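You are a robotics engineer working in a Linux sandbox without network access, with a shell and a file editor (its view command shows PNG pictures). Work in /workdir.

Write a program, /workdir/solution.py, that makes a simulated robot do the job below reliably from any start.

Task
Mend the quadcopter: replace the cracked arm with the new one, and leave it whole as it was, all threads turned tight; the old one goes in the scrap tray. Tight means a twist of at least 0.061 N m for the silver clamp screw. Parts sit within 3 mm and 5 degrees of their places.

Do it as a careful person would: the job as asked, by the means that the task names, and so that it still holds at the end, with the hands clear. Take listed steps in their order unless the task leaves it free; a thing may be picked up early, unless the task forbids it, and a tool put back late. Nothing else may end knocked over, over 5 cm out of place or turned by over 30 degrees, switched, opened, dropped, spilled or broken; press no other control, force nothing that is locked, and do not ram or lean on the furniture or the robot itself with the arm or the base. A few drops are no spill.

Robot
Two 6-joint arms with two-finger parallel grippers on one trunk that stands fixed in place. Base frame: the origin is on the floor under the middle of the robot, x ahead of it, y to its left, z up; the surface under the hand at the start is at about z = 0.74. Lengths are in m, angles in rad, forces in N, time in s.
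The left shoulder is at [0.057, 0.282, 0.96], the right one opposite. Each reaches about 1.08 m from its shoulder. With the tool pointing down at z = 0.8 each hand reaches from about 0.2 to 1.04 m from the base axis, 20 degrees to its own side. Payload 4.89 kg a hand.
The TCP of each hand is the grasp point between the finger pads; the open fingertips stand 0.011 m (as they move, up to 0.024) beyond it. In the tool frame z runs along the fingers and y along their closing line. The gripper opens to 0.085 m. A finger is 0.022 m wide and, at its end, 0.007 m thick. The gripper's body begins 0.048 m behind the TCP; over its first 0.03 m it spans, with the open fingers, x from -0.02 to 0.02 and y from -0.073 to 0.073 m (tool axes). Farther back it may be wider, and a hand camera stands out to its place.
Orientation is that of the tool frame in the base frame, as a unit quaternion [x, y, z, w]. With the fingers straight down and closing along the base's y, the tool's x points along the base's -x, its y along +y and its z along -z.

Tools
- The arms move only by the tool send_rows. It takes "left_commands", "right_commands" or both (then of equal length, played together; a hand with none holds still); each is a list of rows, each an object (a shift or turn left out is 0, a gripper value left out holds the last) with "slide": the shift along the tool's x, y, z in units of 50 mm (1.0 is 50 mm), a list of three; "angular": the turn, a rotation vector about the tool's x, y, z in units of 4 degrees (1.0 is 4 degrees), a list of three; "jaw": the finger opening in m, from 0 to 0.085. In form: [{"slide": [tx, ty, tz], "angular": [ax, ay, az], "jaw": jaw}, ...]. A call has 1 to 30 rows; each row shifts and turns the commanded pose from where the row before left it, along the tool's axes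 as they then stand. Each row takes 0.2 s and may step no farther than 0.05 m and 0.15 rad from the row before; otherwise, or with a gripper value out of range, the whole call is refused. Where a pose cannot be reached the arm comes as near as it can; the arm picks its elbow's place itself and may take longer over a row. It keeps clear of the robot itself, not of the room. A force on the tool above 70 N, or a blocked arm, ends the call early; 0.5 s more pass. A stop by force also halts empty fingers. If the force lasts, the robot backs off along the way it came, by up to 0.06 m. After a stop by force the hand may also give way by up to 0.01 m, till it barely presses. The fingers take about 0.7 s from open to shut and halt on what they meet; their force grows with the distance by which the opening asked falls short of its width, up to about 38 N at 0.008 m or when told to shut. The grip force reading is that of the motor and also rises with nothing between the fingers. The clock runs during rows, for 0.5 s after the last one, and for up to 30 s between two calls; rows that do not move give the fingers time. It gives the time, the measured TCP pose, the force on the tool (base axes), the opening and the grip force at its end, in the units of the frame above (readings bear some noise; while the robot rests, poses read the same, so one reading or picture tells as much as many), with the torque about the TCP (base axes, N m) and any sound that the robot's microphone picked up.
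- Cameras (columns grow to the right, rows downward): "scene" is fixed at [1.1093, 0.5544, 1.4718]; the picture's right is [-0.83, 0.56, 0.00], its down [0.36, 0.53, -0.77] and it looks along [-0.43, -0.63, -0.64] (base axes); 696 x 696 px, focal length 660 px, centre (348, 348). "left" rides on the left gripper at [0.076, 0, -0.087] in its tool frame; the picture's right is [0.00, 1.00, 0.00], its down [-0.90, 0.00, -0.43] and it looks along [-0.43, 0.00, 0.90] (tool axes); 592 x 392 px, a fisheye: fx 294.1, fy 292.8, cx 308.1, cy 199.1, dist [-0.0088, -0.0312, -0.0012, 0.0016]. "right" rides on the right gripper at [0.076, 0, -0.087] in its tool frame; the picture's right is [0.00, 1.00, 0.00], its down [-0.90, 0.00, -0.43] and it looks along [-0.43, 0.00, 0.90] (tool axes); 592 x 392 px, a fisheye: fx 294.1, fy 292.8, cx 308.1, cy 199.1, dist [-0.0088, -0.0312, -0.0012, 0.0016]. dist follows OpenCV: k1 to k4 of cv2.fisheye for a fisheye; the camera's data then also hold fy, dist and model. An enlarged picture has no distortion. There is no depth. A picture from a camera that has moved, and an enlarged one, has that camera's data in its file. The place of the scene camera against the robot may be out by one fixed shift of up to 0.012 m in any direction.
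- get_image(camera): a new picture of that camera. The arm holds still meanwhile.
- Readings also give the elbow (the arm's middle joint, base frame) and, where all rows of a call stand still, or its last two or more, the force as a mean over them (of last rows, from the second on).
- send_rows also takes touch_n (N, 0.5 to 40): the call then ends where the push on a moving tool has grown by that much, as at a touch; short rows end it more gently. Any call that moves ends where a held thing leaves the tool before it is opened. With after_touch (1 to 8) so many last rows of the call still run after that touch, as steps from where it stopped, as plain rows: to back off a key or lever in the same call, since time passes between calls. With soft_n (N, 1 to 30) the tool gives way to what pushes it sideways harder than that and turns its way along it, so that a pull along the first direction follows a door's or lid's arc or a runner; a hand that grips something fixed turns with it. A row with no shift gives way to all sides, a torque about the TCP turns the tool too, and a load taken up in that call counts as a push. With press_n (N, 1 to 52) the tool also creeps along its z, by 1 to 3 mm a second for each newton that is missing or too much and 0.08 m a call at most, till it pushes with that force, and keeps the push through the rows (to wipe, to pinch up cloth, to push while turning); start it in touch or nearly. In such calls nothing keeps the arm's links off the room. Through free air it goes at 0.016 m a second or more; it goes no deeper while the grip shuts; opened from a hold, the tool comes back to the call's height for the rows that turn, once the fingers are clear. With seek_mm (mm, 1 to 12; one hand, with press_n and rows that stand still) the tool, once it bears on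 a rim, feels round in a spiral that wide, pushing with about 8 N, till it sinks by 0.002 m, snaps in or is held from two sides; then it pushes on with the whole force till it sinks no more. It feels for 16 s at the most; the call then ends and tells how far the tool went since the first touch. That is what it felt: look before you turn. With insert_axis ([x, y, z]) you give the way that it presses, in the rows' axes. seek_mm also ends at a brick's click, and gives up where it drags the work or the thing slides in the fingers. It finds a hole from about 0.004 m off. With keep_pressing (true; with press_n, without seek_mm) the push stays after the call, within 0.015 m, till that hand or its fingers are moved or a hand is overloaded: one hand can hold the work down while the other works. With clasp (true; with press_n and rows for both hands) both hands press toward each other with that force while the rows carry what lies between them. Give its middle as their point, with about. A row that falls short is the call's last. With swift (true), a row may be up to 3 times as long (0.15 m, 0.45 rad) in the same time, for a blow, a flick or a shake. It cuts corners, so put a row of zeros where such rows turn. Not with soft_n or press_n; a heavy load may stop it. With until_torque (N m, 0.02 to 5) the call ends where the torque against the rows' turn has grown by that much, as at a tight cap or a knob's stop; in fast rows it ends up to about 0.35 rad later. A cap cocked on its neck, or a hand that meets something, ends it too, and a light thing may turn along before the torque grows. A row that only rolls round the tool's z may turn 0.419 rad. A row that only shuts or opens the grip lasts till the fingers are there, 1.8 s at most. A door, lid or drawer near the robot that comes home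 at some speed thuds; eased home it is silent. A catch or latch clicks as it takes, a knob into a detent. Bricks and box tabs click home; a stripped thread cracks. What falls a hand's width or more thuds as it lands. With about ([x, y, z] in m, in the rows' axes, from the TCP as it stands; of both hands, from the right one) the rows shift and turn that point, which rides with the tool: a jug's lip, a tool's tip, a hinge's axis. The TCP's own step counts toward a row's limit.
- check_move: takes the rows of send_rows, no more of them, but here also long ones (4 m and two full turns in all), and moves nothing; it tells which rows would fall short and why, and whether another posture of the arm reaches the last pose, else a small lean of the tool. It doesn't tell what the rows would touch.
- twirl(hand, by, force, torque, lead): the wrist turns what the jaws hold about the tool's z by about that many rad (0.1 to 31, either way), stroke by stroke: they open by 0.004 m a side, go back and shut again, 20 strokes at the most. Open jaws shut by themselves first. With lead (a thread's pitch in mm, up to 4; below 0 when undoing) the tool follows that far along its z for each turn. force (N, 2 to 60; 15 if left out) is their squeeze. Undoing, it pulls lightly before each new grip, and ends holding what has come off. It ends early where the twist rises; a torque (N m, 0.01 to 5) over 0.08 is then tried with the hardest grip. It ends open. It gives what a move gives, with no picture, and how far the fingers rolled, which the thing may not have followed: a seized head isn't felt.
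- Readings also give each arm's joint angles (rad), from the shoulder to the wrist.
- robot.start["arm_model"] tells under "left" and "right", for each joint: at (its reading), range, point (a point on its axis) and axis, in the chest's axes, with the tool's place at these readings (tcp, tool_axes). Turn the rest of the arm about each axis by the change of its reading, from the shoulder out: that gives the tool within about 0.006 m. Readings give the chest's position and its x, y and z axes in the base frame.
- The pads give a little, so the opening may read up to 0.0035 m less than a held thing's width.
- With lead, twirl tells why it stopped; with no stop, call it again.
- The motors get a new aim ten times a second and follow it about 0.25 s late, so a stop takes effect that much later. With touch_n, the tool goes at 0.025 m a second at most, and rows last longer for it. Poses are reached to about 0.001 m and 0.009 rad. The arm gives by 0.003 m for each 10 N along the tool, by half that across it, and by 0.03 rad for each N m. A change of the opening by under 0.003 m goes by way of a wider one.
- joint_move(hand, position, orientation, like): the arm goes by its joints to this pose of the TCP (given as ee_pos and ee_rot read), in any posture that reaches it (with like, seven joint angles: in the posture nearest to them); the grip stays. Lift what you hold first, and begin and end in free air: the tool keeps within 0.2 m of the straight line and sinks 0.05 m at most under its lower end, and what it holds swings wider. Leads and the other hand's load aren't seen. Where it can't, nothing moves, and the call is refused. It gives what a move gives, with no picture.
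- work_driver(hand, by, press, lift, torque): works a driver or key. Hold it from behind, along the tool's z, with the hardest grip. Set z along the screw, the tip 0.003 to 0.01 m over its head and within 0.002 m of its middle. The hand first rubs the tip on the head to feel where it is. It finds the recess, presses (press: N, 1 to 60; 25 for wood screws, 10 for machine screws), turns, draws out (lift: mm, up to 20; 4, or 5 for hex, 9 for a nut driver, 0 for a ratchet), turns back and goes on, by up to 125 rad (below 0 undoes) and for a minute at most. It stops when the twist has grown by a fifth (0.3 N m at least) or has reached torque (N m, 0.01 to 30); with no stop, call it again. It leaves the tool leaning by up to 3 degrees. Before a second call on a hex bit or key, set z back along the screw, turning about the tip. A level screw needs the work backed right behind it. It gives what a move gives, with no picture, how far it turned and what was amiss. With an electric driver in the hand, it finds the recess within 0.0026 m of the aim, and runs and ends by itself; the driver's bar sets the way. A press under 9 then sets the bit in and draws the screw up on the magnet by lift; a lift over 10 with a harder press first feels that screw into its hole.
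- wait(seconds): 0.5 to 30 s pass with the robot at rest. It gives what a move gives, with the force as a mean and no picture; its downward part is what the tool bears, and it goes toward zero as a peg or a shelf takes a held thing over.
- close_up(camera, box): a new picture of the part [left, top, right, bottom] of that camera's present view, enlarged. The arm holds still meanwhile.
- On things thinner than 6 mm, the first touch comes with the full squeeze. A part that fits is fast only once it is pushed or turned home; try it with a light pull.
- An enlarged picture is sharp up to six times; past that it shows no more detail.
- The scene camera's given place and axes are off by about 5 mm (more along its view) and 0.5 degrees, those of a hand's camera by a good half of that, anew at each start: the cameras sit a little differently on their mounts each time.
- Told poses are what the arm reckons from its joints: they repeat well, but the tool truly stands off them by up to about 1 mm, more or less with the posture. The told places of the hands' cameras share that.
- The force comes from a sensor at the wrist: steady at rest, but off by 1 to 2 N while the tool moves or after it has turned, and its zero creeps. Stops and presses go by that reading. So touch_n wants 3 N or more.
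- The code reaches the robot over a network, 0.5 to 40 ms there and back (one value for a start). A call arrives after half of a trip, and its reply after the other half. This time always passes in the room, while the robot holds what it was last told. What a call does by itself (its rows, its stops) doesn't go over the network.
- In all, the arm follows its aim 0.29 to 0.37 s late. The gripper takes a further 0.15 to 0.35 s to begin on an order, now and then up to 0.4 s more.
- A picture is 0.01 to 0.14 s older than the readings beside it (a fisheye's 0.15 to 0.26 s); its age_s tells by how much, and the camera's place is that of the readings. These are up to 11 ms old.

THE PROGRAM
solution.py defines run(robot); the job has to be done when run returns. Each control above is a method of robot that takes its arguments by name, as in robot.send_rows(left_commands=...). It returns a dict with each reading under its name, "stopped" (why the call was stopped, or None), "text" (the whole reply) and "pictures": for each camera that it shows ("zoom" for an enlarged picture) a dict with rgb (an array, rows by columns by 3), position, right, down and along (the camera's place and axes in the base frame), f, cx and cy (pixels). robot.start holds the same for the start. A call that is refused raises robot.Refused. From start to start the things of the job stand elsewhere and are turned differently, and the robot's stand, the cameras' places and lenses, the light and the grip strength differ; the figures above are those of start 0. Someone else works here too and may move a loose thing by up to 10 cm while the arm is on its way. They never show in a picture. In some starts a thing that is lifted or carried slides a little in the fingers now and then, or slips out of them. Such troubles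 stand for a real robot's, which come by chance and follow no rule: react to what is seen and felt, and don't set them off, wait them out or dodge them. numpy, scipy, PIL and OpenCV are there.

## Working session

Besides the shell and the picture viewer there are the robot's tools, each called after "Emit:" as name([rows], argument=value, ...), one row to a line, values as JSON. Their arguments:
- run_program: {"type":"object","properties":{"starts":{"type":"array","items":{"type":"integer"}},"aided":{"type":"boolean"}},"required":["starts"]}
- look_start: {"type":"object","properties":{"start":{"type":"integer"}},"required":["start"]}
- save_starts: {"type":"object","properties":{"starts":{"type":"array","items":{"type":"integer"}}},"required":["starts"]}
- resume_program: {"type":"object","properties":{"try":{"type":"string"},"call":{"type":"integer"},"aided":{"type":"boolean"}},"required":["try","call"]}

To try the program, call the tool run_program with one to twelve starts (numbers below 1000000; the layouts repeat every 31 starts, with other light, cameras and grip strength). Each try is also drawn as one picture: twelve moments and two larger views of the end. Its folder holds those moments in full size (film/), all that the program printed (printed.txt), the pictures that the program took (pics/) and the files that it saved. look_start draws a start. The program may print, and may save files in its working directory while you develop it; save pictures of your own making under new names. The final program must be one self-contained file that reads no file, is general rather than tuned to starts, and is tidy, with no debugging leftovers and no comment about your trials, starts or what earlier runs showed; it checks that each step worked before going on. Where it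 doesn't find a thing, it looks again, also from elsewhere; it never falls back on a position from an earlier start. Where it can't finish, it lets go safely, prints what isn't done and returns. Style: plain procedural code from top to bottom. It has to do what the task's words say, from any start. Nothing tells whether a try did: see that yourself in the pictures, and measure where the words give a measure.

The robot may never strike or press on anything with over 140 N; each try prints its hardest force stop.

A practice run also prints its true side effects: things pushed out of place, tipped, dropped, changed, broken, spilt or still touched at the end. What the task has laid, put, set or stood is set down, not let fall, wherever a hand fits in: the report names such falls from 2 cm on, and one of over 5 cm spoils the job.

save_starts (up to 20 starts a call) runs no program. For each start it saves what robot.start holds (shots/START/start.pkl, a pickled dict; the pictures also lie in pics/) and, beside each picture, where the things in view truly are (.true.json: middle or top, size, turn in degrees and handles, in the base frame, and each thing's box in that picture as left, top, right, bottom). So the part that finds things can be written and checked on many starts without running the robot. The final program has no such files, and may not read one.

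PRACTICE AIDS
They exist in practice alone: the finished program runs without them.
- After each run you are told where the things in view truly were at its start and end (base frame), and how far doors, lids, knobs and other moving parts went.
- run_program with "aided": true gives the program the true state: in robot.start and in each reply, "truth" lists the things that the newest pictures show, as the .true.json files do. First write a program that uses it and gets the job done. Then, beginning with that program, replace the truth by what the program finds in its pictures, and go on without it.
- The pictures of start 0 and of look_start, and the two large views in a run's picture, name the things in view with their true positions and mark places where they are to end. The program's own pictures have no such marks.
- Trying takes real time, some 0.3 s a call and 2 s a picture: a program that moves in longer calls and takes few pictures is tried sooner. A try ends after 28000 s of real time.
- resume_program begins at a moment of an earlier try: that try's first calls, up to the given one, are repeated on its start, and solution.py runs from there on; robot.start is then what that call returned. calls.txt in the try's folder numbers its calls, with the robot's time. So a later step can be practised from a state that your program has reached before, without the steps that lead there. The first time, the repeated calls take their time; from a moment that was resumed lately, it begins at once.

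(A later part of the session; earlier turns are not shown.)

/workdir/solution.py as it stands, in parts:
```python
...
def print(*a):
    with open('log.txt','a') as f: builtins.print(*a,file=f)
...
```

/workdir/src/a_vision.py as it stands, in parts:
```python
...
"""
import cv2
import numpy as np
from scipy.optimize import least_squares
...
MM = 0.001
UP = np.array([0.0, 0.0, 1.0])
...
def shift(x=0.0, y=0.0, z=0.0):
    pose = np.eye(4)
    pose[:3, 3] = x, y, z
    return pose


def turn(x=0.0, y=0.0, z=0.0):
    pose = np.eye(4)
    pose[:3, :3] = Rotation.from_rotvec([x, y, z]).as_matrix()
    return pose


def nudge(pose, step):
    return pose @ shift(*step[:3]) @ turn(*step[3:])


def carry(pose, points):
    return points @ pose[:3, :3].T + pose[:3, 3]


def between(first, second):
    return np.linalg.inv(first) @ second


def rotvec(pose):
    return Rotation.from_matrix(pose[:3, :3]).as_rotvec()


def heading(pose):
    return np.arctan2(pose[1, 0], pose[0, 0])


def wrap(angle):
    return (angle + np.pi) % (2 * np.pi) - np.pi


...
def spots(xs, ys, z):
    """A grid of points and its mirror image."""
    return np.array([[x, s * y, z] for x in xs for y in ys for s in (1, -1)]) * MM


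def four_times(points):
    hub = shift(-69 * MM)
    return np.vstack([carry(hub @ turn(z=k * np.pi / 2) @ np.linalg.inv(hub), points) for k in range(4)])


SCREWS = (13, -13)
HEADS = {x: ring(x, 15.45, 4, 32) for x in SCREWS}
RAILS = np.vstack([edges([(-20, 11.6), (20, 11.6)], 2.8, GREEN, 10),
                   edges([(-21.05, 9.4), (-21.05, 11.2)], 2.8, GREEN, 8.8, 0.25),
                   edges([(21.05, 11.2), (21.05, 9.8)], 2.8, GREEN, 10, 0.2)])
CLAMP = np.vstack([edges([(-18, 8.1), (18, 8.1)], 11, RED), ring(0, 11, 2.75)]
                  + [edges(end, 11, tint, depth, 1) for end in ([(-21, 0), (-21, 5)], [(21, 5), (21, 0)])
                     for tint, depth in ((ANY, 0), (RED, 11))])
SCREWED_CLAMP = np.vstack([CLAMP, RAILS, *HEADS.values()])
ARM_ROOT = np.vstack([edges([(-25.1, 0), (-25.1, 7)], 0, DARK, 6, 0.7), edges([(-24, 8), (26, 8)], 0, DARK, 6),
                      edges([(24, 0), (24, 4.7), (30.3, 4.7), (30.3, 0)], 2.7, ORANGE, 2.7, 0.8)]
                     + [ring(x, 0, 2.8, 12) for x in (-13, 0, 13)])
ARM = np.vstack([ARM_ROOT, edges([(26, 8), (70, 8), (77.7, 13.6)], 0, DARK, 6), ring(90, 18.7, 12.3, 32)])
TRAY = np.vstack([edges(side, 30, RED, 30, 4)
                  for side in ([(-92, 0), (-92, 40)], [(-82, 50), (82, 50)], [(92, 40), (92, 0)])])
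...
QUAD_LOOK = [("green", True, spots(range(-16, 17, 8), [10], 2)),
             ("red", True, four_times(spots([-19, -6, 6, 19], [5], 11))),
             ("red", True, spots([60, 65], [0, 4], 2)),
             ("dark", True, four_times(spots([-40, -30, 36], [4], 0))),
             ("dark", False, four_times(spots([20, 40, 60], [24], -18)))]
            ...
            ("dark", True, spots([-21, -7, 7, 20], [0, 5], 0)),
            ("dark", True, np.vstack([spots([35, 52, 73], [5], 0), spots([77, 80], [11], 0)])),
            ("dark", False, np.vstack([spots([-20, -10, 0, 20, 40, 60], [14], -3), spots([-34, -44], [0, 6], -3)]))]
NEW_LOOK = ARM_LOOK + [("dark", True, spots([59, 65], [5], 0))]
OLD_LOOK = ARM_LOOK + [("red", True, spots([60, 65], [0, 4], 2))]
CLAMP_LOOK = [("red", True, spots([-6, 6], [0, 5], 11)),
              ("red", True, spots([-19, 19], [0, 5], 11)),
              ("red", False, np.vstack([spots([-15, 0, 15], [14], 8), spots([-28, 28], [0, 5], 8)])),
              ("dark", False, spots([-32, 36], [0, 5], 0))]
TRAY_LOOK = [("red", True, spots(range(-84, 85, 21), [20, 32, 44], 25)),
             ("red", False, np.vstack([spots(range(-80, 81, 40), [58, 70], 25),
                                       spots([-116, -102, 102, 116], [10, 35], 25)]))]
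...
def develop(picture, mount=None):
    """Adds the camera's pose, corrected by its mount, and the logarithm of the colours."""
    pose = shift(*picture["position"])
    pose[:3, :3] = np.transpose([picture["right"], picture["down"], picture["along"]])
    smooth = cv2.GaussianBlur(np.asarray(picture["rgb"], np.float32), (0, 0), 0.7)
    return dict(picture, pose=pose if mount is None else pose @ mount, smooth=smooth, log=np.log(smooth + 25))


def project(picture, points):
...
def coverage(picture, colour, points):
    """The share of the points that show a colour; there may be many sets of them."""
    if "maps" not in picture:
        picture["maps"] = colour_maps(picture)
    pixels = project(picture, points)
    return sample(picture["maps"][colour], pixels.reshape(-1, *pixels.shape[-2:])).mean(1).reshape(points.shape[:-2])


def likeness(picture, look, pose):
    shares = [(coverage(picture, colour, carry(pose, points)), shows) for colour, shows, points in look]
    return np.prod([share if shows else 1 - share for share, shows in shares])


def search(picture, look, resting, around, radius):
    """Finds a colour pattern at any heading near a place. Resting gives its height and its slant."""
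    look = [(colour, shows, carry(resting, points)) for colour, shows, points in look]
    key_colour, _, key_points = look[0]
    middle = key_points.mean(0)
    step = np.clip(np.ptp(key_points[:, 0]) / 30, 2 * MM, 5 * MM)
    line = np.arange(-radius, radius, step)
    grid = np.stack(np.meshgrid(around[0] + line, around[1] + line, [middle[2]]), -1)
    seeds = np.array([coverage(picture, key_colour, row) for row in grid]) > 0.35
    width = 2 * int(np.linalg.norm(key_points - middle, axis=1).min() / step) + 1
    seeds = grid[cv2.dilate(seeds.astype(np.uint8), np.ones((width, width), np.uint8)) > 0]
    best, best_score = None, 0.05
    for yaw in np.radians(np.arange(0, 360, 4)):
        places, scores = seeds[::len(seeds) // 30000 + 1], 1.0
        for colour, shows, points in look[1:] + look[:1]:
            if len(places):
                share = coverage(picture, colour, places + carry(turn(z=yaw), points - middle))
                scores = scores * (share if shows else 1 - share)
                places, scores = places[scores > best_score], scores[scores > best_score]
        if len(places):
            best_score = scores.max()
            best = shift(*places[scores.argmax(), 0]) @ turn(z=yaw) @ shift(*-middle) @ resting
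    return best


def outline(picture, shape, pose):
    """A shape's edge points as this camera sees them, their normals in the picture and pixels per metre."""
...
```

View /workdir/dev/t.png

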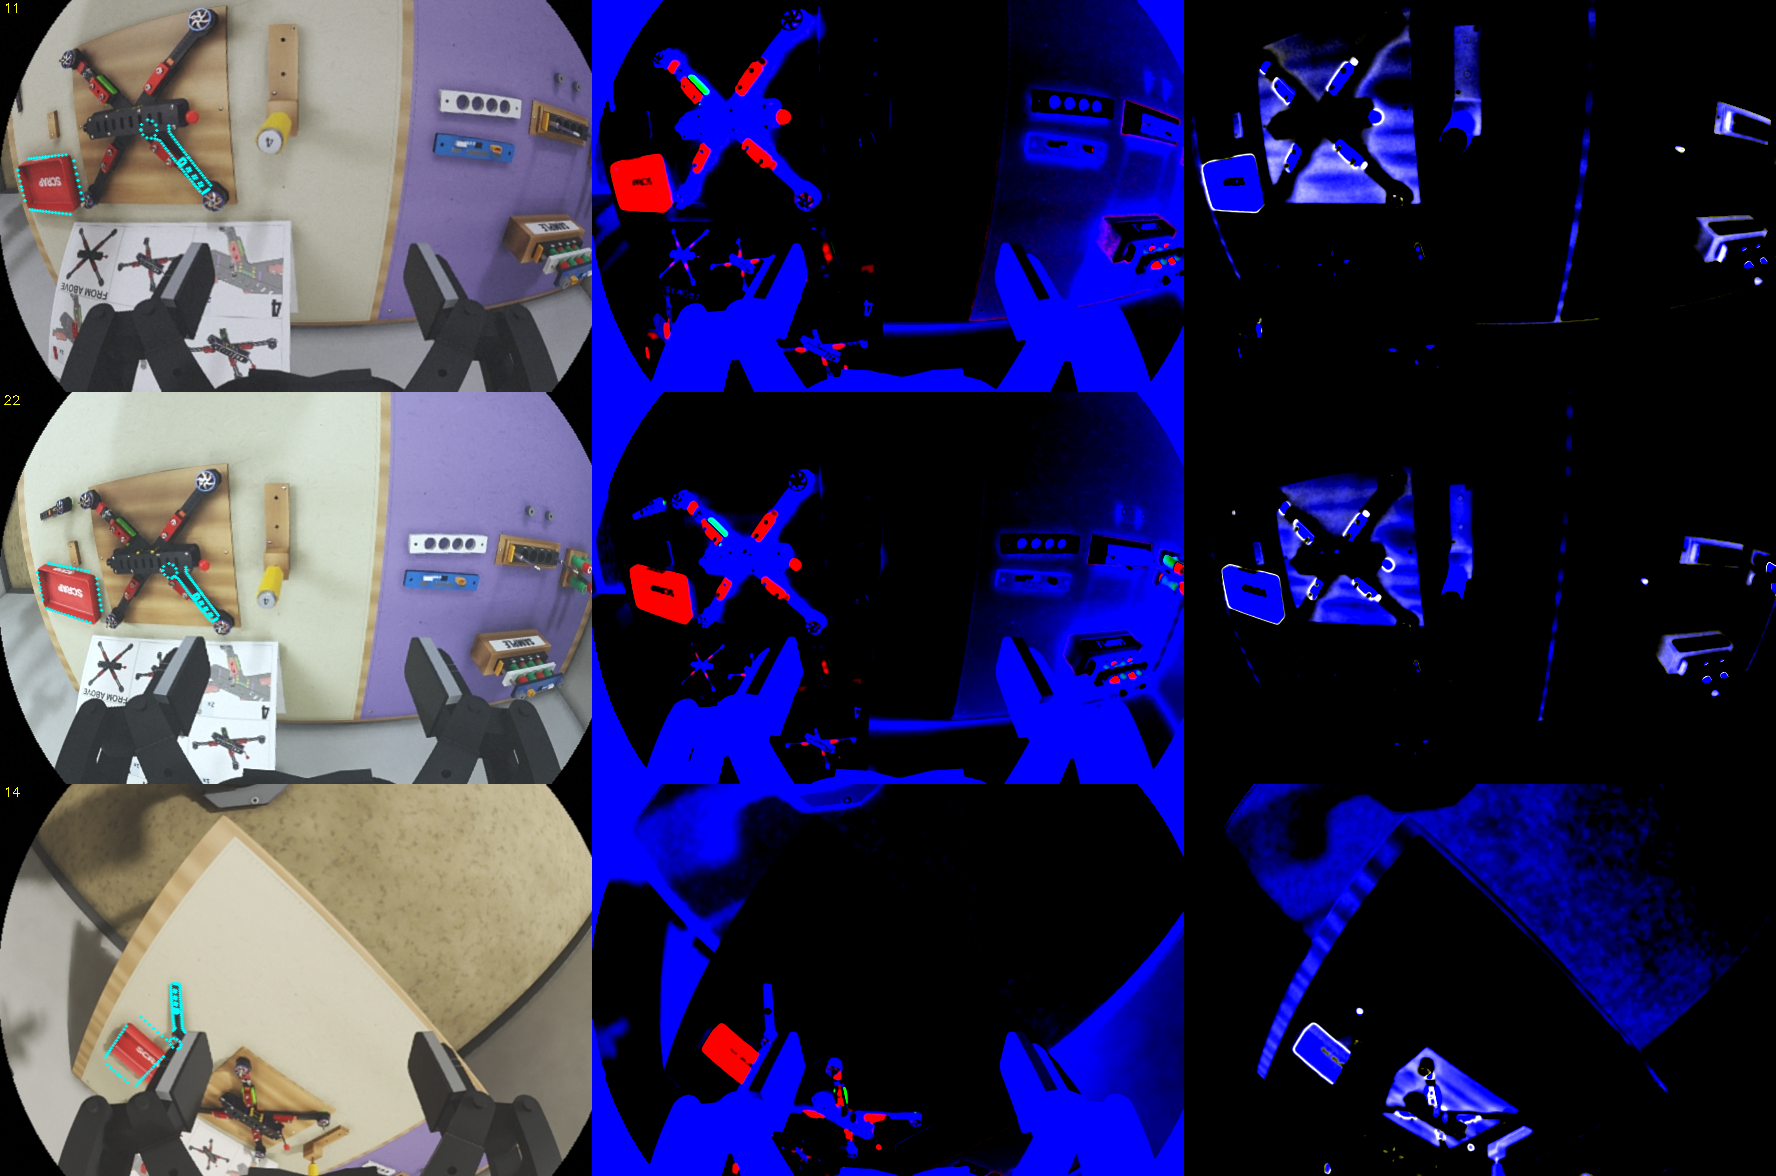

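```bash
cd /workdir; python - <<'E'
s=open('src/a_vision.py').read()
s=s.replace('''            ("dark", True, np.vstack([spots([35, 52, 73], [5], 0), spots([77, 80], [11], 0)])),
''','''            ("dark", True, spots([35, 43, 52], [5], 0)),
            ("dark", True, np.vstack([spots([73], [5], 0), spots([77, 80], [11], 0)])),
''')
s=s.replace("def search(picture, look, resting, around, radius):","def search(picture, look, resting, around, radius, avoid=()):")
s=s.replace('''    best, best_score = None, 0.05
''','''    for place in avoid:
        seeds = seeds[np.linalg.norm(seeds[:, 0, :2] - place[:2], axis=1) > 0.02]
    best, best_score = None, 0.05
''')
open('src/a_vision.py','w').write(s)
E
cat > src/b_motion.py <<'E'


# ---------------------------------------------------------------- moving
# A hand's pose has its origin at the TCP, z up the fingers and x pointing away from its camera.

TOOL = np.diag([-1.0, 1.0, -1.0, 1.0])
FINGERTIP = 24 * MM
WRIST_LIMIT = 3.0
CLEAR_HEIGHT = 0.125
SURVEY_HEIGHT = 0.32
REST = [{"slide": [0, 0, 0]}] * 2


def reading(bot, name):
    return np.array(bot.now[f"{bot.hand}_{name}"])


def hand_pose(bot):
    return shift(*reading(bot, "ee_pos")) @ turn(*Rotation.from_quat(reading(bot, "ee_rot")).as_rotvec()) @ TOOL


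def posture(hand, pose):
    """How far the wrist is rolled at a pose of the hand, the reach to spare and the elbow's axis."""
    side = 1 if hand == "left" else -1
    wrist = pose[:3, 3] + 0.242 * pose[:3, 2] - [0.06, 0.42 * side, 0.96]
    bearing = np.arctan2(wrist[1], wrist[0]) + side * np.arcsin(min(1, 0.1333 / np.hypot(*wrist[:2])))
    axis = np.array([-np.sin(bearing), np.cos(bearing), 0])
    ahead = np.cross(axis, pose[:3, 2])
    span = np.linalg.norm(wrist - 0.0997 * ahead / np.linalg.norm(ahead) + side * 0.1333 * axis)
    return np.arctan2(axis @ pose[:3, 0], axis @ pose[:3, 1]), 0.8172 - span, axis


def wrist_roll(bot, pose):
    return posture(bot.hand, pose)[0]


def rolled_to(bot, pose, angle):
    return pose @ turn(z=angle - wrist_roll(bot, pose))


def reachable(bot, pose, pivot=None):
    """The pose, leaned about a point and rolled as little as the arm needs."""
    pivot = carry(pose, -FINGERTIP * UP) if pivot is None else pivot
    for _ in range(45):
        _, spare, axis = posture(bot.hand, pose)
        if spare > 0.012:
            break
        pose = shift(*pivot) @ turn(*-np.radians(1) * axis) @ shift(*-pivot) @ pose
    return rolled_to(bot, pose, np.clip(wrist_roll(bot, pose), -WRIST_LIMIT, WRIST_LIMIT))


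def roll_rows(angle, pace=0.41):
    count = int(np.ceil(abs(angle) / pace))
    return [{"angular": [0, 0, float(-angle / count / np.radians(4))]} for _ in range(count)]


def line_rows(start, goal, step=0.045):
    change = between(start, goal)
    angle = rotvec(change)
    count = int(np.ceil(max(1, np.linalg.norm(change[:3, 3]) / step, np.linalg.norm(angle) / 0.14)))
    return [{"slide": (carry(TOOL @ turn(*-angle * i / count), change[:3, 3]) / count / 0.05).tolist(),
             "angular": (carry(TOOL, angle) / count / np.radians(4)).tolist()} for i in range(count)]


def send(bot, rows, **options):
    """Plays rows. Tells whether they ended early, at a touch or because a held thing was lost."""
    for first in range(0, len(rows), 30):
        bot.now = bot.robot.send_rows(**{f"{bot.hand}_commands": rows[first:first + 30]}, **options)
        why = bot.now["stopped"]
        if why and "asked" not in why and "left the tool" not in why:
            raise RuntimeError(f"the hand met something ({why})")
        if why:
            return True
    return False


def move(bot, *goals, step=0.045, jaw=None, **options):
    rows, start = [], hand_pose(bot)
    for goal in goals:
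        roll = wrist_roll(bot, goal) - wrist_roll(bot, start)
        if abs(roll) > 0.3:
            rows += roll_rows(roll)
            start = start @ turn(z=roll)
        rows += line_rows(start, goal, step)
        start = goal
    if jaw is not None:
        rows[0]["jaw"] = jaw
    return send(bot, rows + REST, **options)


def raised(pose, by):
    return shift(z=by) @ pose


def travel(bot, goal, jaw=None):
    """Moves to a pose over the top of the things on the table."""
    clear = bot.table + CLEAR_HEIGHT
    tops = [reachable(bot, raised(pose, clear - pose[2, 3])) for pose in (hand_pose(bot), goal) if pose[2, 3] < clear]
    return move(bot, *tops, goal, jaw=jaw)


def arrive(bot, goal, step=0.02, jaw=None):
    """Moves straight to a pose and makes up for what the arm falls short."""
    for _ in range(3):
        move(bot, goal, step=step, jaw=jaw)
        if distance(hand_pose(bot), goal) < 0.35 * MM:
            break


def lower(bot, goal, force=3):
    """Goes gently toward a pose. Tells whether it touched on the way."""
    return move(bot, goal, step=2.5 * MM, touch_n=force)


def rise(bot, by, step=0.015):
    return move(bot, reachable(bot, raised(hand_pose(bot), by)), step=step)


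def set_jaw(bot, opening):
    send(bot, [{"jaw": opening}])


def grips(bot, width):
    return abs(reading(bot, "width") - width) < 2 * MM


def lifts_freely(bot, by):
    """Lifts what is held a little, and puts it back if the weight of the quadcopter comes with it."""
    send(bot, 2 * REST)
    start, before = hand_pose(bot), reading(bot, "ft_force")[2]
    send(bot, line_rows(start, raised(start, by), 2 * MM) + 3 * REST)
    if before - reading(bot, "ft_force")[2] < 1.5:
        return True
    move(bot, start, step=2 * MM)
    return False


# ---------------------------------------------------------------- looking

def snap(bot):
    """The hand camera's whole picture."""
    bot.lens = develop(bot.robot.get_image(camera=bot.hand)["pictures"][bot.hand], bot.mount)
    bot.camera = between(hand_pose(bot), bot.lens["pose"])
    return bot.lens


def zoom(bot, pose, shape, margin=0.015):
    """An enlarged picture from the hand camera of where a shape is expected."""
    low, high = shape[:, :3].min(0), shape[:, :3].max(0)
    middle = carry(pose, (low + high) / 2)
    lens = dict(bot.lens, pose=hand_pose(bot) @ bot.camera)
    limits = np.array(lens["log"].shape[1::-1])
    half = lens["f"] * (np.linalg.norm(high - low) / 2 + margin) / np.linalg.norm(middle - lens["pose"][:3, 3])
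    half = int(np.clip(half, 48, limits.min() // 2))
    x, y = np.clip(project(lens, middle), half, limits - half).astype(int).tolist()
    reply = bot.robot.close_up(camera=bot.hand, box=[x - half, y - half, x + half, y + half])
    return develop(reply["pictures"]["zoom"], bot.mount)


def measure(bot, shape, guess, reach, swing, **play):
    return fit(zoom(bot, guess, shape, reach + 0.006), shape, guess, reach, swing, **play)


def survey(bot, place):
    """Takes a picture from high over a place on the table."""
    spot = np.array([place[0], place[1], bot.table])
    travel(bot, reachable(bot, rolled_to(bot, shift(*spot + SURVEY_HEIGHT * UP), 0), spot))
    return snap(bot)


def likely_places(bot, look, resting, near):
    """Where to look for a thing: where it was, where the scene camera sees it, then all over the table."""
    if near is not None:
        yield near[:3, 3]
    for places in ([(0.5, 0.25), (0.5, 0.0)], [(0.5, -0.25), (0.75, -0.25)], [(0.8, 0.0), (0.8, 0.25)]):
        scene = develop(bot.robot.get_image(camera="scene")["pictures"]["scene"])
        seen = search(scene, look, resting, (0.65, 0.0), 0.55, bot.avoid)
        if seen is not None:
            yield seen[:3, 3]
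        yield from places


def locate(bot, name, look, shape, resting, near=None, **play):
    """Finds a thing by its colours from high up, and makes sure of it by its outline."""
    resting = raised(resting, bot.table)
    middle = look[0][2].mean(0)
    for place in likely_places(bot, look, resting, near):
        pose = search(survey(bot, place), look, resting, place, 0.3, bot.avoid)
        if pose is not None and np.linalg.norm(pose[:2, 3] - place[:2]) > 0.07:
            pose = search(survey(bot, pose[:3, 3]), look, resting, pose[:3, 3], 0.2, bot.avoid)
        if pose is None:
            continue
        picture = zoom(bot, pose, shape, 0.035)
        fits = [fit(picture, shape, pose @ shift(*middle) @ turn(z=way) @ shift(*-middle), 0.012, 0.15, **play)
                for way in (0, np.pi)]
        pose, share = max(fits, key=lambda found: found[1] * likeness(picture, look, found[0]))
        if share > 0.35 and likeness(picture, look, pose) > 0.1:
            return pose
    raise RuntimeError(f"the {name} was not found")
E
cat > src/c_job.py <<'E'


# ---------------------------------------------------------------- the quadcopter

SEAT_HEIGHT = 24 * MM
BOARD_HEIGHT = 6 * MM
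HEAD_TOP = 16 * MM
PART_WIDTH = 16 * MM
PART_OPENING = 26 * MM


def stow_hand(bot, hand):
    working, bot.hand = bot.hand, hand
    move(bot, shift(0.35, 0.55 if hand == "left" else -0.55, bot.table + SURVEY_HEIGHT))
    bot.hand = working


def suits(hand, seat):
    roll, spare, _ = posture(hand, raised(seat, 0.06))
    return abs(roll) < WRIST_LIMIT and spare > 0.012


def calibrate_camera(bot):
    """Looks at the clamp from all round to learn how the camera sits on its mount."""
    views = []
    marks = spots([-21, 21], [10], 11)
    for roll, ahead, height in ((0, 0.02, 0.12), (0, 0, 0.06), (2.1, 0, 0.06), (-2.1, 0, 0.06), (-2.8, 0.07, 0.07)):
        move(bot, reachable(bot, rolled_to(bot, raised(bot.seat, height), roll) @ shift(ahead)), jaw=0.06)
        picture = zoom(bot, bot.seat, SCREWED_CLAMP, 0.02)
        fits = [fit(picture, SCREWED_CLAMP, raised(bot.seat, z), 0.014, 0.03, rise=0.01) for z in (-0.006, 0, 0.006)]
        pose, share = max(fits, key=lambda found: found[1])
        if share > 0.5:
            views.append((picture, project(picture, carry(pose, marks))))
    if len(views) < 4:
        return False

    def unpack(values):
        return (nudge(np.eye(4), values[:6] * np.repeat([0.003, 0.005], 3)),
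                bot.seat @ shift(*values[6:9] * 0.01) @ turn(z=values[9] * 0.1))

    def errors(values):
        mount, seat = unpack(values)
        misses = [(project(dict(picture, pose=picture["pose"] @ mount), carry(seat, marks)) - pixels) / picture["f"]
                  for picture, pixels in views]
        return np.r_[np.ravel(misses) / 0.001, values]

    solution = least_squares(errors, np.zeros(10))
    if np.abs(solution.fun[:-10]).max() > 6:
        return False
    mount, bot.seat = unpack(solution.x)
    bot.mount = bot.mount @ mount
    return True


def feel_height(bot):
    """Touches a screw's head, since pictures alone mix up the height of the camera and of the work."""
    head = reachable(bot, bot.seat @ shift(SCREWS[0] * MM, 0, HEAD_TOP + FINGERTIP))
    move(bot, raised(head, 0.016), jaw=0.003)
    if not lower(bot, raised(head, -0.014)):
        return False
    error = hand_pose(bot)[2, 3] - head[2, 3]
    camera = hand_pose(bot) @ bot.camera
    bot.mount = bot.mount @ between(camera, raised(camera, error))
    bot.seat = raised(bot.seat, error)
    bot.table = bot.seat[2, 3] - SEAT_HEIGHT
    rise(bot, 0.02)
    return True


def find_cracked_arm(bot):
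    stow_hand(bot, "right")
    for _ in range(3):
        bot.seat = locate(bot, "cracked arm", QUAD_LOOK, SCREWED_CLAMP, shift(z=SEAT_HEIGHT), rise=0.002)
        if bot.hand == "left" and not suits("left", bot.seat) and suits("right", bot.seat):
            stow_hand(bot, "left")
            bot.hand, bot.mount = "right", np.eye(4)
        elif calibrate_camera(bot) and feel_height(bot):
            bot.avoid = carry(bot.seat, four_times(spots([0, 27], [0], 0))[4:])
            return
    raise RuntimeError("the clamp could not be measured")


def check_seat(bot, shape=RAILS):
    """Measures the seat anew, as the quadcopter has some play on its board."""
    seat, share = measure(bot, shape, bot.seat, 0.004, 0.04)
    if share < 0.5:
        move(bot, reachable(bot, bot.seat @ shift(0.09, 0, 0.09)), step=0.02)
        seat, share = measure(bot, shape, bot.seat, 0.02, 0.25, rise=0.002)
    if share < 0.5:
        raise RuntimeError("the quadcopter is no longer in its place")
    bot.seat = seat


def look_at_clamp(bot):
    travel_near(bot, reachable(bot, bot.seat @ shift(0.03, 0, 0.065)))
    check_seat(bot, np.vstack([RAILS, CLAMP]))


def travel_near(bot, goal, jaw=None):
    """Goes straight to a pose close by, else over the top."""
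    (move if distance(hand_pose(bot), goal) < 0.08 else travel)(bot, goal, jaw=jaw)


# ---------------------------------------------------------------- the screws

HEAD_WIDTH = 7.7 * MM
HEAD_OPENING = 13.5 * MM
STROKE = 5.7
LEAD = 0.8 * MM / (2 * np.pi)
TIGHT = 0.075


def straddle(bot, x):
    """Puts the open fingertips on either side of a screw's head. Gives that pose."""
    head = rolled_to(bot, bot.seat @ shift(x * MM, 0, HEAD_TOP - 4 * MM + FINGERTIP), 0)
    arrive(bot, raised(head, 0.018), jaw=HEAD_OPENING)
    lower(bot, head)
    if hand_pose(bot)[2, 3] - head[2, 3] > 2 * MM:
        raise RuntimeError("the fingers do not get round a screw's head")
    return head


def stroke(bot, head, start, angle, pace=0.41, **options):
    """Takes the head with the wrist rolled to start and turns it, following its thread."""
    send(bot, [{"jaw": HEAD_OPENING}] + roll_rows(start - wrist_roll(bot, hand_pose(bot))))
    climb = LEAD * angle
    rows = line_rows(hand_pose(bot), raised(head, max(0, -climb)) @ turn(z=start)) + [{"jaw": 0.0}]
    if options:
        send(bot, rows)
        rows = []
    half = roll_rows(angle / 2, pace)
    follow = line_rows(head, raised(head, climb))
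    return send(bot, rows + (half + follow if angle > 0 else follow + half) + half, **options)


def leave_screw(bot):
    set_jaw(bot, HEAD_OPENING)
    rise(bot, 0.02)


def undo_screw(bot, x, strokes):
    head = straddle(bot, x)
    for _ in range(strokes + 4):
        stroke(bot, head, -STROKE / 2, STROKE)
        if grips(bot, HEAD_WIDTH):
            strokes -= 1
            head = raised(head, 0.3 * MM)
            if strokes <= 0 and lifts_freely(bot, 4 * MM):
                rise(bot, -3 * MM)
                leave_screw(bot)
                return
    raise RuntimeError("a screw does not come free")


def feels_tight(bot, head):
    """Tries the twist in short strokes, allowing for how the sensor drifts as the wrist rolls."""
    idle = []
    for angle in (-0.8, 0.7):
        send(bot, [{"jaw": HEAD_OPENING}] + roll_rows(angle - wrist_roll(bot, hand_pose(bot))))
        idle.append(reading(bot, "ft_torque")[2])
    drift = (idle[0] - idle[1]) / 1.5
    limit = float(TIGHT + max(0.6 * drift, 0.1 * drift))
    return any(stroke(bot, head, start, -0.7, 0.09, until_torque=limit) and grips(bot, HEAD_WIDTH)
               for start in (0.7, 0.35, 0.0))


def drive_screw(bot, x, strokes):
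    """Turns a screw in until the fingertips slip on its head. Tells whether it then feels tight."""
    head = straddle(bot, x)
    for _ in range(strokes):
        stroke(bot, head, STROKE / 2, -STROKE)
    tight = feels_tight(bot, head)
    leave_screw(bot)
    return tight


def head_is_down(bot, x):
    pose, share = measure(bot, HEADS[x], bot.seat, 0.004, 0)
    return share > 0.4 and distance(pose, bot.seat) < 0.5 * MM


def undo_screws(bot):
    for x in SCREWS:
        look_at_clamp(bot)
        undo_screw(bot, x, 5)


def tighten_screws(bot):
    loose = list(SCREWS[::-1])
    look_at_clamp(bot)
    for strokes in (6, 3, 3, 3):
        for x in list(loose):
            tight = drive_screw(bot, x, strokes)
            look_at_clamp(bot)
            if tight and head_is_down(bot, x):
                loose.remove(x)
    if loose:
        raise RuntimeError(f"{len(loose)} of the screws did not prove tight")


# ---------------------------------------------------------------- the clamp

CLAMP_GRIP = shift(z=4 * MM + FINGERTIP)


def in_hand(bot, shape, held, slants=(0.0,)):
    """Measures how a held part sits in the hand; None if it isn't there."""
    if not grips(bot, PART_WIDTH):
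        return None
    hand = hand_pose(bot)
    picture = zoom(bot, hand @ held, shape)
    pads = hand @ shift(z=4 * MM - FINGERTIP)
    fits = [fit(picture, shape, pads @ turn(y=slant) @ between(pads, hand @ held), 0.008, 0.02,
                rise=0.002, pitch=0.05) for slant in slants]
    pose, share = max(fits, key=lambda found: found[1])
    return between(hand, pose) if share > 0.5 else None


def grip_clamp(bot, clamp):
    grip = reachable(bot, clamp @ CLAMP_GRIP)
    arrive(bot, raised(grip, 0.03), jaw=PART_OPENING)
    lower(bot, grip)
    set_jaw(bot, 0.0)
    return grips(bot, PART_WIDTH)


def release(bot, by=0.04):
    set_jaw(bot, PART_OPENING)
    rise(bot, by)


def set_clamp_aside(bot):
    """Stands the clamp, with its screws in it, on the freer side of the arm."""
    move(bot, reachable(bot, bot.seat @ shift(0.04, 0, 0.1)))
    picture, room = snap(bot), spots(range(-30, 31, 10), [0, 10, 20], 0)
    spot = min((bot.seat @ shift(0.006, side, BOARD_HEIGHT - SEAT_HEIGHT) for side in (-0.055, 0.055)),
               key=lambda place: coverage(picture, "dark", carry(place, room)))
    for _ in range(3):
        look_at_clamp(bot)
        if grip_clamp(bot, bot.seat) and lifts_freely(bot, 8 * MM):
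            break
        release(bot)
        for x in SCREWS:
            look_at_clamp(bot)
            undo_screw(bot, x, 1)
    else:
        raise RuntimeError("the clamp does not come off")
    down = reachable(bot, spot @ CLAMP_GRIP)
    rise(bot, 0.021, step=0.005)
    move(bot, raised(down, 0.047), raised(down, 0.014), step=0.012)
    lower(bot, raised(down, -0.005))
    bot.clamp = hand_pose(bot) @ np.linalg.inv(CLAMP_GRIP)
    release(bot, 0.05)


def find_clamp(bot):
    for _ in range(3):
        travel_near(bot, reachable(bot, bot.clamp @ shift(0.03, 0, 0.08)))
        clamp, share = measure(bot, CLAMP, bot.clamp, 0.008, 0.2, rise=0.001)
        if share > 0.5:
            return clamp
        bot.clamp = locate(bot, "clamp", CLAMP_LOOK, CLAMP, shift(z=BOARD_HEIGHT), bot.clamp, rise=0.004)
    raise RuntimeError("the clamp does not stand upright")


def put_clamp_back(bot):
    for _ in range(4):
        bot.clamp = find_clamp(bot)
        held = np.linalg.inv(CLAMP_GRIP)
        if grip_clamp(bot, bot.clamp):
            above = raised(bot.seat, 0.023) @ CLAMP_GRIP
            rise(bot, above[2, 3] - hand_pose(bot)[2, 3], step=0.006)
            move(bot, above, step=0.012)
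            held = in_hand(bot, CLAMP, held)
            if held is not None:
                lower_onto_pin(bot, held, 0.016)
                bot.clamp = bot.seat
            elif grips(bot, PART_WIDTH):
                move(bot, raised(bot.clamp, 0.04) @ CLAMP_GRIP, step=0.012)
                lower(bot, raised(bot.clamp, -0.005) @ CLAMP_GRIP)
        release(bot)
        move(bot, reachable(bot, bot.seat @ shift(0.03, 0, 0.065)))
        check_seat(bot)
        if is_seated(bot, CLAMP):
            return
    raise RuntimeError("the clamp does not sit on the arm")


def lower_onto_pin(bot, held, height):
    """Lowers a held part onto the seat, feeling round a little if it catches. Gives the gap that is left."""
    home = bot.seat @ np.linalg.inv(held)
    for x, y in ((0, 0), (0.6, 0), (-0.6, 0), (0, 0.6), (0, -0.6), (0, 0)):
        aim = home @ shift(x * MM, y * MM)
        arrive(bot, raised(aim, height), step=0.008)
        lower(bot, raised(aim, -0.004), force=5)
        gap = hand_pose(bot)[2, 3] - home[2, 3]
        if gap < 2 * MM or not grips(bot, PART_WIDTH):
            break
    return gap


def is_seated(bot, shape):
    pose, share = measure(bot, shape, bot.seat, 0.004, 0.1, rise=0.003, pitch=0.01)
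    off = between(bot.seat, pose)
    return share > 0.5 and np.linalg.norm(off[:3, 3]) < 1.5 * MM and np.linalg.norm(rotvec(off)) < 0.06


# ---------------------------------------------------------------- the arms

ARM_GRIP_HEIGHT = FINGERTIP - 10 * MM
ARM_LYING = shift(z=8.6 * MM) @ turn(y=-0.105)


def find_arm(bot, name, look, near):
    return locate(bot, name, look, ARM, shift(z=13 * MM) @ turn(y=-0.05), near, rise=0.004, pitch=0.05)


def grip_places(bot, picture, arm):
    """Places along a loose arm for the fingers, those with the most room first."""
    def crowding(x):
        beside = carry(arm, spots(range(x - 12, x + 13, 4), [12, 16, 20], 0))
        wider = carry(arm, spots(range(x - 18, x + 19, 6), [20, 28, 36], 0))
        beside[:, 2], wider[:, 2] = bot.table + 0.012, bot.table + 0.03
        return coverage(picture, "wood", beside) + coverage(picture, "red", wider) + abs(x - 45) / 1000
    return sorted((45, 51, 57, 36, 15, 0, -12), key=crowding)


def pick_arm(bot, arm):
    """Picks up a loose arm. Gives how it sits in the hand, or None if the fingers did not get it."""
    travel(bot, reachable(bot, arm @ shift(0.08, 0, 0.1)), jaw=0.024)
    picture = zoom(bot, arm, ARM)
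    arm, share = fit(picture, ARM, arm, 0.01, 0.08, rise=0.008, pitch=0.08, roll=0.02)
    places = grip_places(bot, picture, arm)
    while share > 0.5 and places:
        along = shift(places[0] * MM, 0, ARM_GRIP_HEIGHT)
        places = [x for x in places if abs(x - places[0]) > 8]
        move(bot, reachable(bot, arm @ along) @ shift(z=0.04), step=0.02)
        arm, share = measure(bot, ARM, arm, 0.005, 0.04, rise=0.003, pitch=0.03, roll=0.01)
        if share < 0.5:
            break
        grip = reachable(bot, arm @ along)
        arrive(bot, grip @ shift(z=0.036))
        if lower(bot, grip):
            rise(bot, 0.5 * MM)
        if between(grip, hand_pose(bot))[2, 3] < 6 * MM:
            set_jaw(bot, 0.0)
            if grips(bot, PART_WIDTH):
                held = between(hand_pose(bot), arm)
                rise(bot, 0.03, step=0.006)
                return shift(held[0, 3], 0, held[2, 3]) @ turn(y=rotvec(held)[1])
            release(bot)
            break
        move(bot, grip @ shift(z=0.04), step=0.02)
    return None


def lay_arm(bot, held, place, height):
    """Lowers the held arm from a height over a place until it touches."""
    down = reachable(bot, place @ np.linalg.inv(held))
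    travel(bot, reachable(bot, raised(down, height)))
    return down


def lift_cracked_arm(bot):
    along = shift(45 * MM, 0, ARM_GRIP_HEIGHT)
    for _ in range(3):
        travel_near(bot, raised(bot.seat @ along, 0.045))
        check_seat(bot)
        arrive(bot, raised(bot.seat @ along, 0.02), jaw=PART_OPENING)
        lower(bot, bot.seat @ along)
        set_jaw(bot, 0.0)
        if grips(bot, PART_WIDTH) and lifts_freely(bot, 8 * MM) and lifts_freely(bot, 10 * MM):
            return np.linalg.inv(along)
        release(bot)
    raise RuntimeError("the cracked arm does not come out")


def find_tray(bot, near):
    return locate(bot, "scrap tray", TRAY_LOOK, TRAY, np.eye(4), near)


def tray_is_at(bot, tray):
    """Whether the tray's floor shows on both sides of the held arm, and its sides where they should be."""
    picture = snap(bot)
    seen, share = fit(picture, TRAY, tray, 0.01, 0.05)
    floor = carry(tray, spots(range(-60, 21, 10), [25, 32, 39], 4))
    return share > 0.25 and abs(between(tray, seen)[1, 3]) < 0.008 and coverage(picture, "red", floor) > 0.6


def scrap_cracked_arm(bot):
    held, tray = lift_cracked_arm(bot), None
    for _ in range(6):
        if held is not None and grips(bot, PART_WIDTH):
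            tray = find_tray(bot, tray)
            tray = min(tray, tray @ turn(z=np.pi), key=lambda pose: abs(wrist_roll(bot, pose)))
        if held is not None and grips(bot, PART_WIDTH):
            down = lay_arm(bot, held, tray @ shift(-41 * MM, 0, 4 * MM) @ ARM_LYING, 0.06)
            if not tray_is_at(bot, tray):
                continue
            lower(bot, raised(down, -0.006))
            if not tray_is_at(bot, tray):
                continue
            release(bot, 0.06)
            tray = find_tray(bot, tray)
            floor = carry(tray, spots(range(-80, 81, 4), range(2, 41, 4), 12))
            if coverage(snap(bot), "black", floor) > 0.06:
                return
        held = pick_arm(bot, find_arm(bot, "cracked arm", OLD_LOOK, hand_pose(bot)))
    raise RuntimeError("the cracked arm does not lie in the tray")


def fit_new_arm(bot):
    near = None
    for _ in range(8):
        near = find_arm(bot, "new arm", NEW_LOOK, near)
        held = pick_arm(bot, near)
        if held is None:
            continue
        if grips(bot, PART_WIDTH) and held[0, 3] < -0.033:
            travel(bot, reachable(bot, bot.seat @ shift(0.05, 0, 0.028) @ np.linalg.inv(held)))
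            seen = in_hand(bot, ARM_ROOT, held, (0.0, -0.15, 0.15))
            if seen is not None and seen[0, 3] < -0.033 and abs(rotvec(seen)[1]) < 0.2:
                held = seen
                check_seat(bot)
                move(bot, raised(bot.seat, 0.022) @ np.linalg.inv(held), step=0.012)
                if lower_onto_pin(bot, held, 0.016) < 2 * MM:
                    release(bot)
                    check_seat(bot)
                    if is_seated(bot, ARM):
                        return
        if grips(bot, PART_WIDTH):
            down = lay_arm(bot, held, bot.seat @ shift(0.06, 0, BOARD_HEIGHT - SEAT_HEIGHT) @ ARM_LYING, 0.04)
            lower(bot, raised(down, -0.01))
        near = hand_pose(bot)
        release(bot)
    raise RuntimeError("the new arm does not sit in its place")


# ---------------------------------------------------------------- the job

def let_go(bot):
    """Sets down whatever is held, opens the fingers and lifts the hand clear."""
    if reading(bot, "finger_force") > 5 and reading(bot, "width") > 2 * MM:
        pose = hand_pose(bot)
        lower(bot, raised(pose, bot.table + FINGERTIP - pose[2, 3]))
        set_jaw(bot, min(0.085, float(reading(bot, "width")) + 0.007))
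    rise(bot, max(0.0, bot.table + 0.2 - hand_pose(bot)[2, 3]), step=0.03)


def run(robot):
    bot = SimpleNamespace(robot=robot, now=robot.start, hand="left", mount=np.eye(4), table=0.74, avoid=())
    steps = [("find the cracked arm", find_cracked_arm),
             ("undo the screws", undo_screws),
             ("take off the clamp", set_clamp_aside),
             ("lay the cracked arm in the tray", scrap_cracked_arm),
             ("fit the new arm", fit_new_arm),
             ("put the clamp back", put_clamp_back),
             ("tighten the screws", tighten_screws)]
    for index, (_, step) in enumerate(steps):
        try:
            step(bot)
        except (RuntimeError, robot.Refused) as trouble:
            print(f"Stopped, as {trouble}. Not done: {', '.join(name for name, _ in steps[index:])}.")
            break
    else:
        print("The new arm is fitted, both screws are tight and the cracked arm lies in the tray.")
    try:
        let_go(bot)
    except (RuntimeError, robot.Refused) as trouble:
        print(f"The hand is not clear, as {trouble}.")
E
python - <<'E'
s=open('/workdir/src/a_vision.py').read()
s=s.replace("import cv2\n","from types import SimpleNamespace\n\nimport cv2\n",1)
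s=s.replace('''def heading(pose):
    return np.arctan2(pose[1, 0], pose[0, 0])


def wrap(angle):
    return (angle + np.pi) % (2 * np.pi) - np.pi
''','''def distance(first, second):
    return np.linalg.norm(first[:3, 3] - second[:3, 3])
''')
open('/workdir/src/a_vision.py','w').write(s)
s=open('/workdir/src/c_job.py').read()
s=s.replace('"black"','"dark"')
open('/workdir/src/c_job.py','w').write(s)
E
cat > dev/hook.py <<'E'


# ================= development hook (not part of the final program)
import pickle as _pk, sys as _sys, traceback as _tb
_S={'n':0,'truth':None,'k':0}
def _log(*a):
    with open('log.txt','a') as f: print(*a,file=f)
def _f(v,d=1): return '['+' '.join(f'{x:.{d}f}' for x in np.ravel(v))+']'
def _where():
    out=[];fr=_sys._getframe(2)
    while fr:
        n=fr.f_code.co_name
        if n=='run': break
        if n[0] not in '_<' and n not in('send','move'): out.append(n)
        fr=fr.f_back
    return '/'.join(out[::-1][-3:])
def _true(t):
    T=shift(*t['centre'])@turn(z=np.radians(t['yaw'])); n=t['name']
    if 'clamp' in n: return T@shift(0,0,-0.0055)
    if 'quad' in n: return T@turn(z=-np.pi/4)@shift(0.069,0,-0.014)
    if 'arm' in n: return T@turn(y=-np.radians(t['tilt']))@shift(-0.041,0,-0.008)
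    return T@shift(0,0,-0.015)
class _Robot:
    def __init__(s,r): s.r=r; s.start=r.start; s.Refused=r.Refused
    def __getattr__(s,name):
        def _call(**k):
            r=getattr(s.r,name)(**k); _S['n']+=1; h='right' if 'right_commands' in k else 'left'
            if 'left_ee_pos' in r:
                extra=[l[:75] for l in r['text'].split('\n') if not l.startswith(('left','right','chest','clock'))]
                _log(_S['n'],_where(),'t',r['clock'],'p',_f(np.array(r[h+'_ee_pos'])*1e3),'F',_f(r[h+'_ft_force']),'Tz',r[h+'_ft_torque'][2],'w',round(r[h+'_width']*1e3,1),'g',r[h+'_finger_force'],'j6',r[h+'_joint angles'][-1],{a:round(b,3) for a,b in k.items() if 'comm' not in a} or '',extra or '')
            else:
                for c,p in r['pictures'].items():
                    p['id']=_S['n']; p['truth']=r.get('truth'); p['where']=_where()
                    q={a:b for a,b in p.items() if a!='rgb'}; _pk.dump(q,open(f"k{_S['n']:03d}.pkl",'wb')); cv2.imwrite(f"k{_S['n']:03d}.png",p['rgb'][:,:,::-1])
                tr=' '.join(f"{t['name'][:3]}{_f(np.array(t['centre'])*1e3,0)}/{t['yaw']:.0f}/{t['tilt']}" for t in r.get('truth') or [] if 'centre' in t and any(n in t['name'] for n in ('clamp','arm','quad','tray')))
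                _log(_S['n'],_where(),'PIC',k['camera'],'TRUTH' if tr else '',tr)
            return r
        return _call
_fit0=fit
def _fit(picture,shape,guess,*a,**k):
    pose,share=_fit0(picture,shape,guess,*a,**k)
    name=next((n for n,v in globals().items() if v is shape),'mixed' if len(shape)>40 else 'head')
    d=between(guess,pose); s=f"   fit {name} share {share:.2f} moved {_f(d[:3,3]*1e3)} {_f(np.degrees(rotvec(d)))} at {_f(pose[:3,3]*1e3)}"
    want={'TRAY':'tray','CLAMP':'red arm clamp','ARM':' arm','ARM_ROOT':' arm'}.get(name,'quadcopter')
    ts=[_true(t) for t in picture.get('truth') or [] if 'centre' in t and t['name'].endswith(want)]
    if ts:
        d=between(min(ts,key=lambda T:distance(T,pose)),pose); s+=f" ERR {_f(d[:3,3]*1e3)} {_f(np.degrees(rotvec(d)))}"
    _log(s); _S['k']+=1
    with open('fits.pkl','ab') as f: _pk.dump(dict(id=picture.get('id'),name=name,shape=shape,guess=guess,pose=pose,share=share,a=a,k=k,where=picture.get('where')),f)
    return pose,share
fit=_fit
_search0=search
def _search(picture,look,*a,**k):
    T=_search0(picture,look,*a,**k); name=next((n for n,v in globals().items() if v is look),'?')
    _log('   search',name,None if T is None else f"{_f(T[:3,3]*1e3,0)} yaw {np.degrees(np.arctan2(T[1,0],T[0,0])):.0f} like {likeness(picture,look,T):.2f}")
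    return T
search=_search
def _spy(name):
    f0=globals()[name]
    def _w(bot,*a,**k):
        r=f0(bot,*a,**k)
        s=f"{_f(r[:3,3]*1e3)} {_f(np.degrees(rotvec(r)))}" if isinstance(r,np.ndarray) and r.shape==(4,4) else r
        _log('   =>',name,s,f"mount {_f(bot.mount[:3,3]*1e3)} {_f(np.degrees(rotvec(bot.mount)),2)} seat {_f(bot.seat[:3,3]*1e3)}" if name in('calibrate_camera','feel_height') else '')
        if name=='feel_height': _pk.dump(dict(mount=bot.mount,seat=bot.seat),open('cal.pkl','wb'))
        return r
    globals()[name]=_w
for _n in ('calibrate_camera','feel_height','lifts_freely','feels_tight','head_is_down','in_hand','lower_onto_pin','is_seated','tray_is_at','pick_arm','grip_places'):
    if _n in globals(): _spy(_n)
_run0=run
def run(robot):
    _run0(_Robot(robot))
E
cat > dev/build.sh <<'E'
#!/bin/sh
cd /workdir; cat src/a_vision.py src/b_motion.py src/c_job.py > src/final.py
if [ "$1" = final ]; then cp src/final.py solution.py; else cat src/final.py dev/hook.py > solution.py; fi
python -m pyflakes src/final.py 2>/dev/null; python -c "import ast;ast.parse(open('solution.py').read())"; wc -l src/final.py; awk 'length>120' src/final.py
E
chmod +x dev/build.sh; dev/build.sh
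```

```text
953 src/final.py
```

Emit:
run_program(starts=[0,9,12], aided=true)

```text
start 0: the program ran to its end; ended at 32 s after 27 calls; force stops 0; side effects: none; picture: runs/010_start0/film.png
truly, at the start (base frame, m): new arm middle [0.625, 0.044, 0.761], turned -56.0 degrees; red arm clamp middle [0.824, 0.054, 0.769], turned 180.0 degrees; silver clamp screw middle [0.837, 0.054, 0.766], turned -135.0 degrees; silver clamp screw middle [0.811, 0.054, 0.766], turned -135.0 degrees; cracked arm middle [0.783, 0.054, 0.772], turned 180.0 degrees; scrap tray top [0.725, -0.176, 0.744], turned -160.0 degrees; scrap tray middle [0.725, -0.176, 0.755], turned -160.0 degrees
truly, at the end (base frame, m): new arm middle [0.625, 0.044, 0.761], turned -56.0 degrees; red arm clamp middle [0.824, 0.054, 0.769], turned 180.0 degrees; silver clamp screw middle [0.837, 0.054, 0.766], turned -135.0 degrees; silver clamp screw middle [0.811, 0.054, 0.766], turned -135.0 degrees; cracked arm middle [0.783, 0.054, 0.772], turned 180.0 degrees; scrap tray top [0.725, -0.176, 0.744], turned -160.0 degrees; long-range quadcopter middle [0.893, 0.054, 0.778], turned -135.0 degrees; yellow hex driver middle [1.045, 0.192, 0.815], turned -135.0 degrees; leaflet middle [1.068, -0.144, 0.873], turned -134.0 degrees; scrap tray middle [0.725, -0.176, 0.755], turned -160.0 degrees
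Stopped, as the cracked arm was not found. Not done: find the cracked arm, undo the screws, take off the clamp, lay the cracked arm in the tray, fit the new arm, put the clamp back, tighten the screws.

start 9: the program ran to its end; ended at 27 s after 26 calls; force stops 0; side effects: none; picture: runs/010_start9/film.png
truly, at the start (base frame, m): new arm middle [0.635, -0.092, 0.761], turned 142.0 degrees; red arm clamp middle [0.644, 0.071, 0.769], turned -135.0 degrees; silver clamp screw middle [0.653, 0.08, 0.766], turned -90.0 degrees; silver clamp screw middle [0.635, 0.062, 0.766], turned -90.0 degrees; cracked arm middle [0.615, 0.042, 0.772], turned -135.0 degrees; scrap tray top [0.767, -0.132, 0.744], turned -89.0 degrees; yellow hex driver middle [0.703, 0.325, 0.815], turned -90.0 degrees; long-range quadcopter middle [0.693, 0.12, 0.778], turned -90.0 degrees; leaflet middle [0.954, 0.12, 0.873], turned -88.0 degrees; scrap tray middle [0.767, -0.132, 0.755], turned -89.0 degrees; contact board middle [0.738, 0.595, 0.749], turned 88.0 degrees; white cell collar middle [0.673, 0.595, 0.744], turned -87.0 degrees
truly, at the end (base frame, m): new arm middle [0.635, -0.092, 0.761], turned 142.0 degrees; red arm clamp middle [0.644, 0.071, 0.769], turned -135.0 degrees; silver clamp screw middle [0.653, 0.08, 0.766], turned -90.0 degrees; silver clamp screw middle [0.635, 0.062, 0.766], turned -90.0 degrees; cracked arm middle [0.615, 0.042, 0.772], turned -135.0 degrees; scrap tray top [0.767, -0.132, 0.744], turned -89.0 degrees; long-range quadcopter middle [0.693, 0.12, 0.778], turned -90.0 degrees; yellow hex driver middle [0.703, 0.325, 0.815], turned -90.0 degrees; leaflet middle [0.954, 0.12, 0.873], turned -88.0 degrees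; scrap tray middle [0.767, -0.132, 0.755], turned -89.0 degrees
Stopped, as the cracked arm was not found. Not done: find the cracked arm, undo the screws, take off the clamp, lay the cracked arm in the tray, fit the new arm, put the clamp back, tighten the screws.

start 12: the program ran to its end; ended at 418 s after 201 calls; force stops 0; side effects: none; picture: runs/010_start12/film.png
truly, at the start (base frame, m): new arm middle [0.657, -0.077, 0.766], turned -179.0 degrees; red arm clamp middle [0.824, 0.054, 0.769], turned 180.0 degrees; silver clamp screw middle [0.837, 0.054, 0.766], turned -135.0 degrees; silver clamp screw middle [0.811, 0.054, 0.766], turned -135.0 degrees; cracked arm middle [0.783, 0.054, 0.772], turned 180.0 degrees; scrap tray top [0.779, -0.189, 0.744], turned -143.0 degrees; scrap tray middle [0.779, -0.189, 0.755], turned -143.0 degrees; yellow hex driver middle [1.045, 0.192, 0.815], turned -135.0 degrees; long-range quadcopter middle [0.893, 0.054, 0.778], turned -135.0 degrees
truly, at the end (base frame, m): new arm middle [0.783, 0.056, 0.772], turned 179.0 degrees; red arm clamp middle [0.824, 0.055, 0.769], turned 179.0 degrees; silver clamp screw middle [0.837, 0.055, 0.766], turned 22.0 degrees; silver clamp screw middle [0.811, 0.055, 0.766], turned 35.0 degrees; cracked arm middle [0.774, -0.189, 0.765], turned 37.0 degrees; scrap tray top [0.779, -0.189, 0.744], turned -143.0 degrees; long-range quadcopter middle [0.893, 0.054, 0.778], turned -136.0 degrees; yellow hex driver middle [1.045, 0.192, 0.815], turned -135.0 degrees; scrap tray middle [0.779, -0.189, 0.755], turned -143.0 degrees; leaflet middle [1.079, -0.138, 0.873], turned -135.0 degrees
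The new arm is fitted, both screws are tight and the cracked arm lies in the tray.
```

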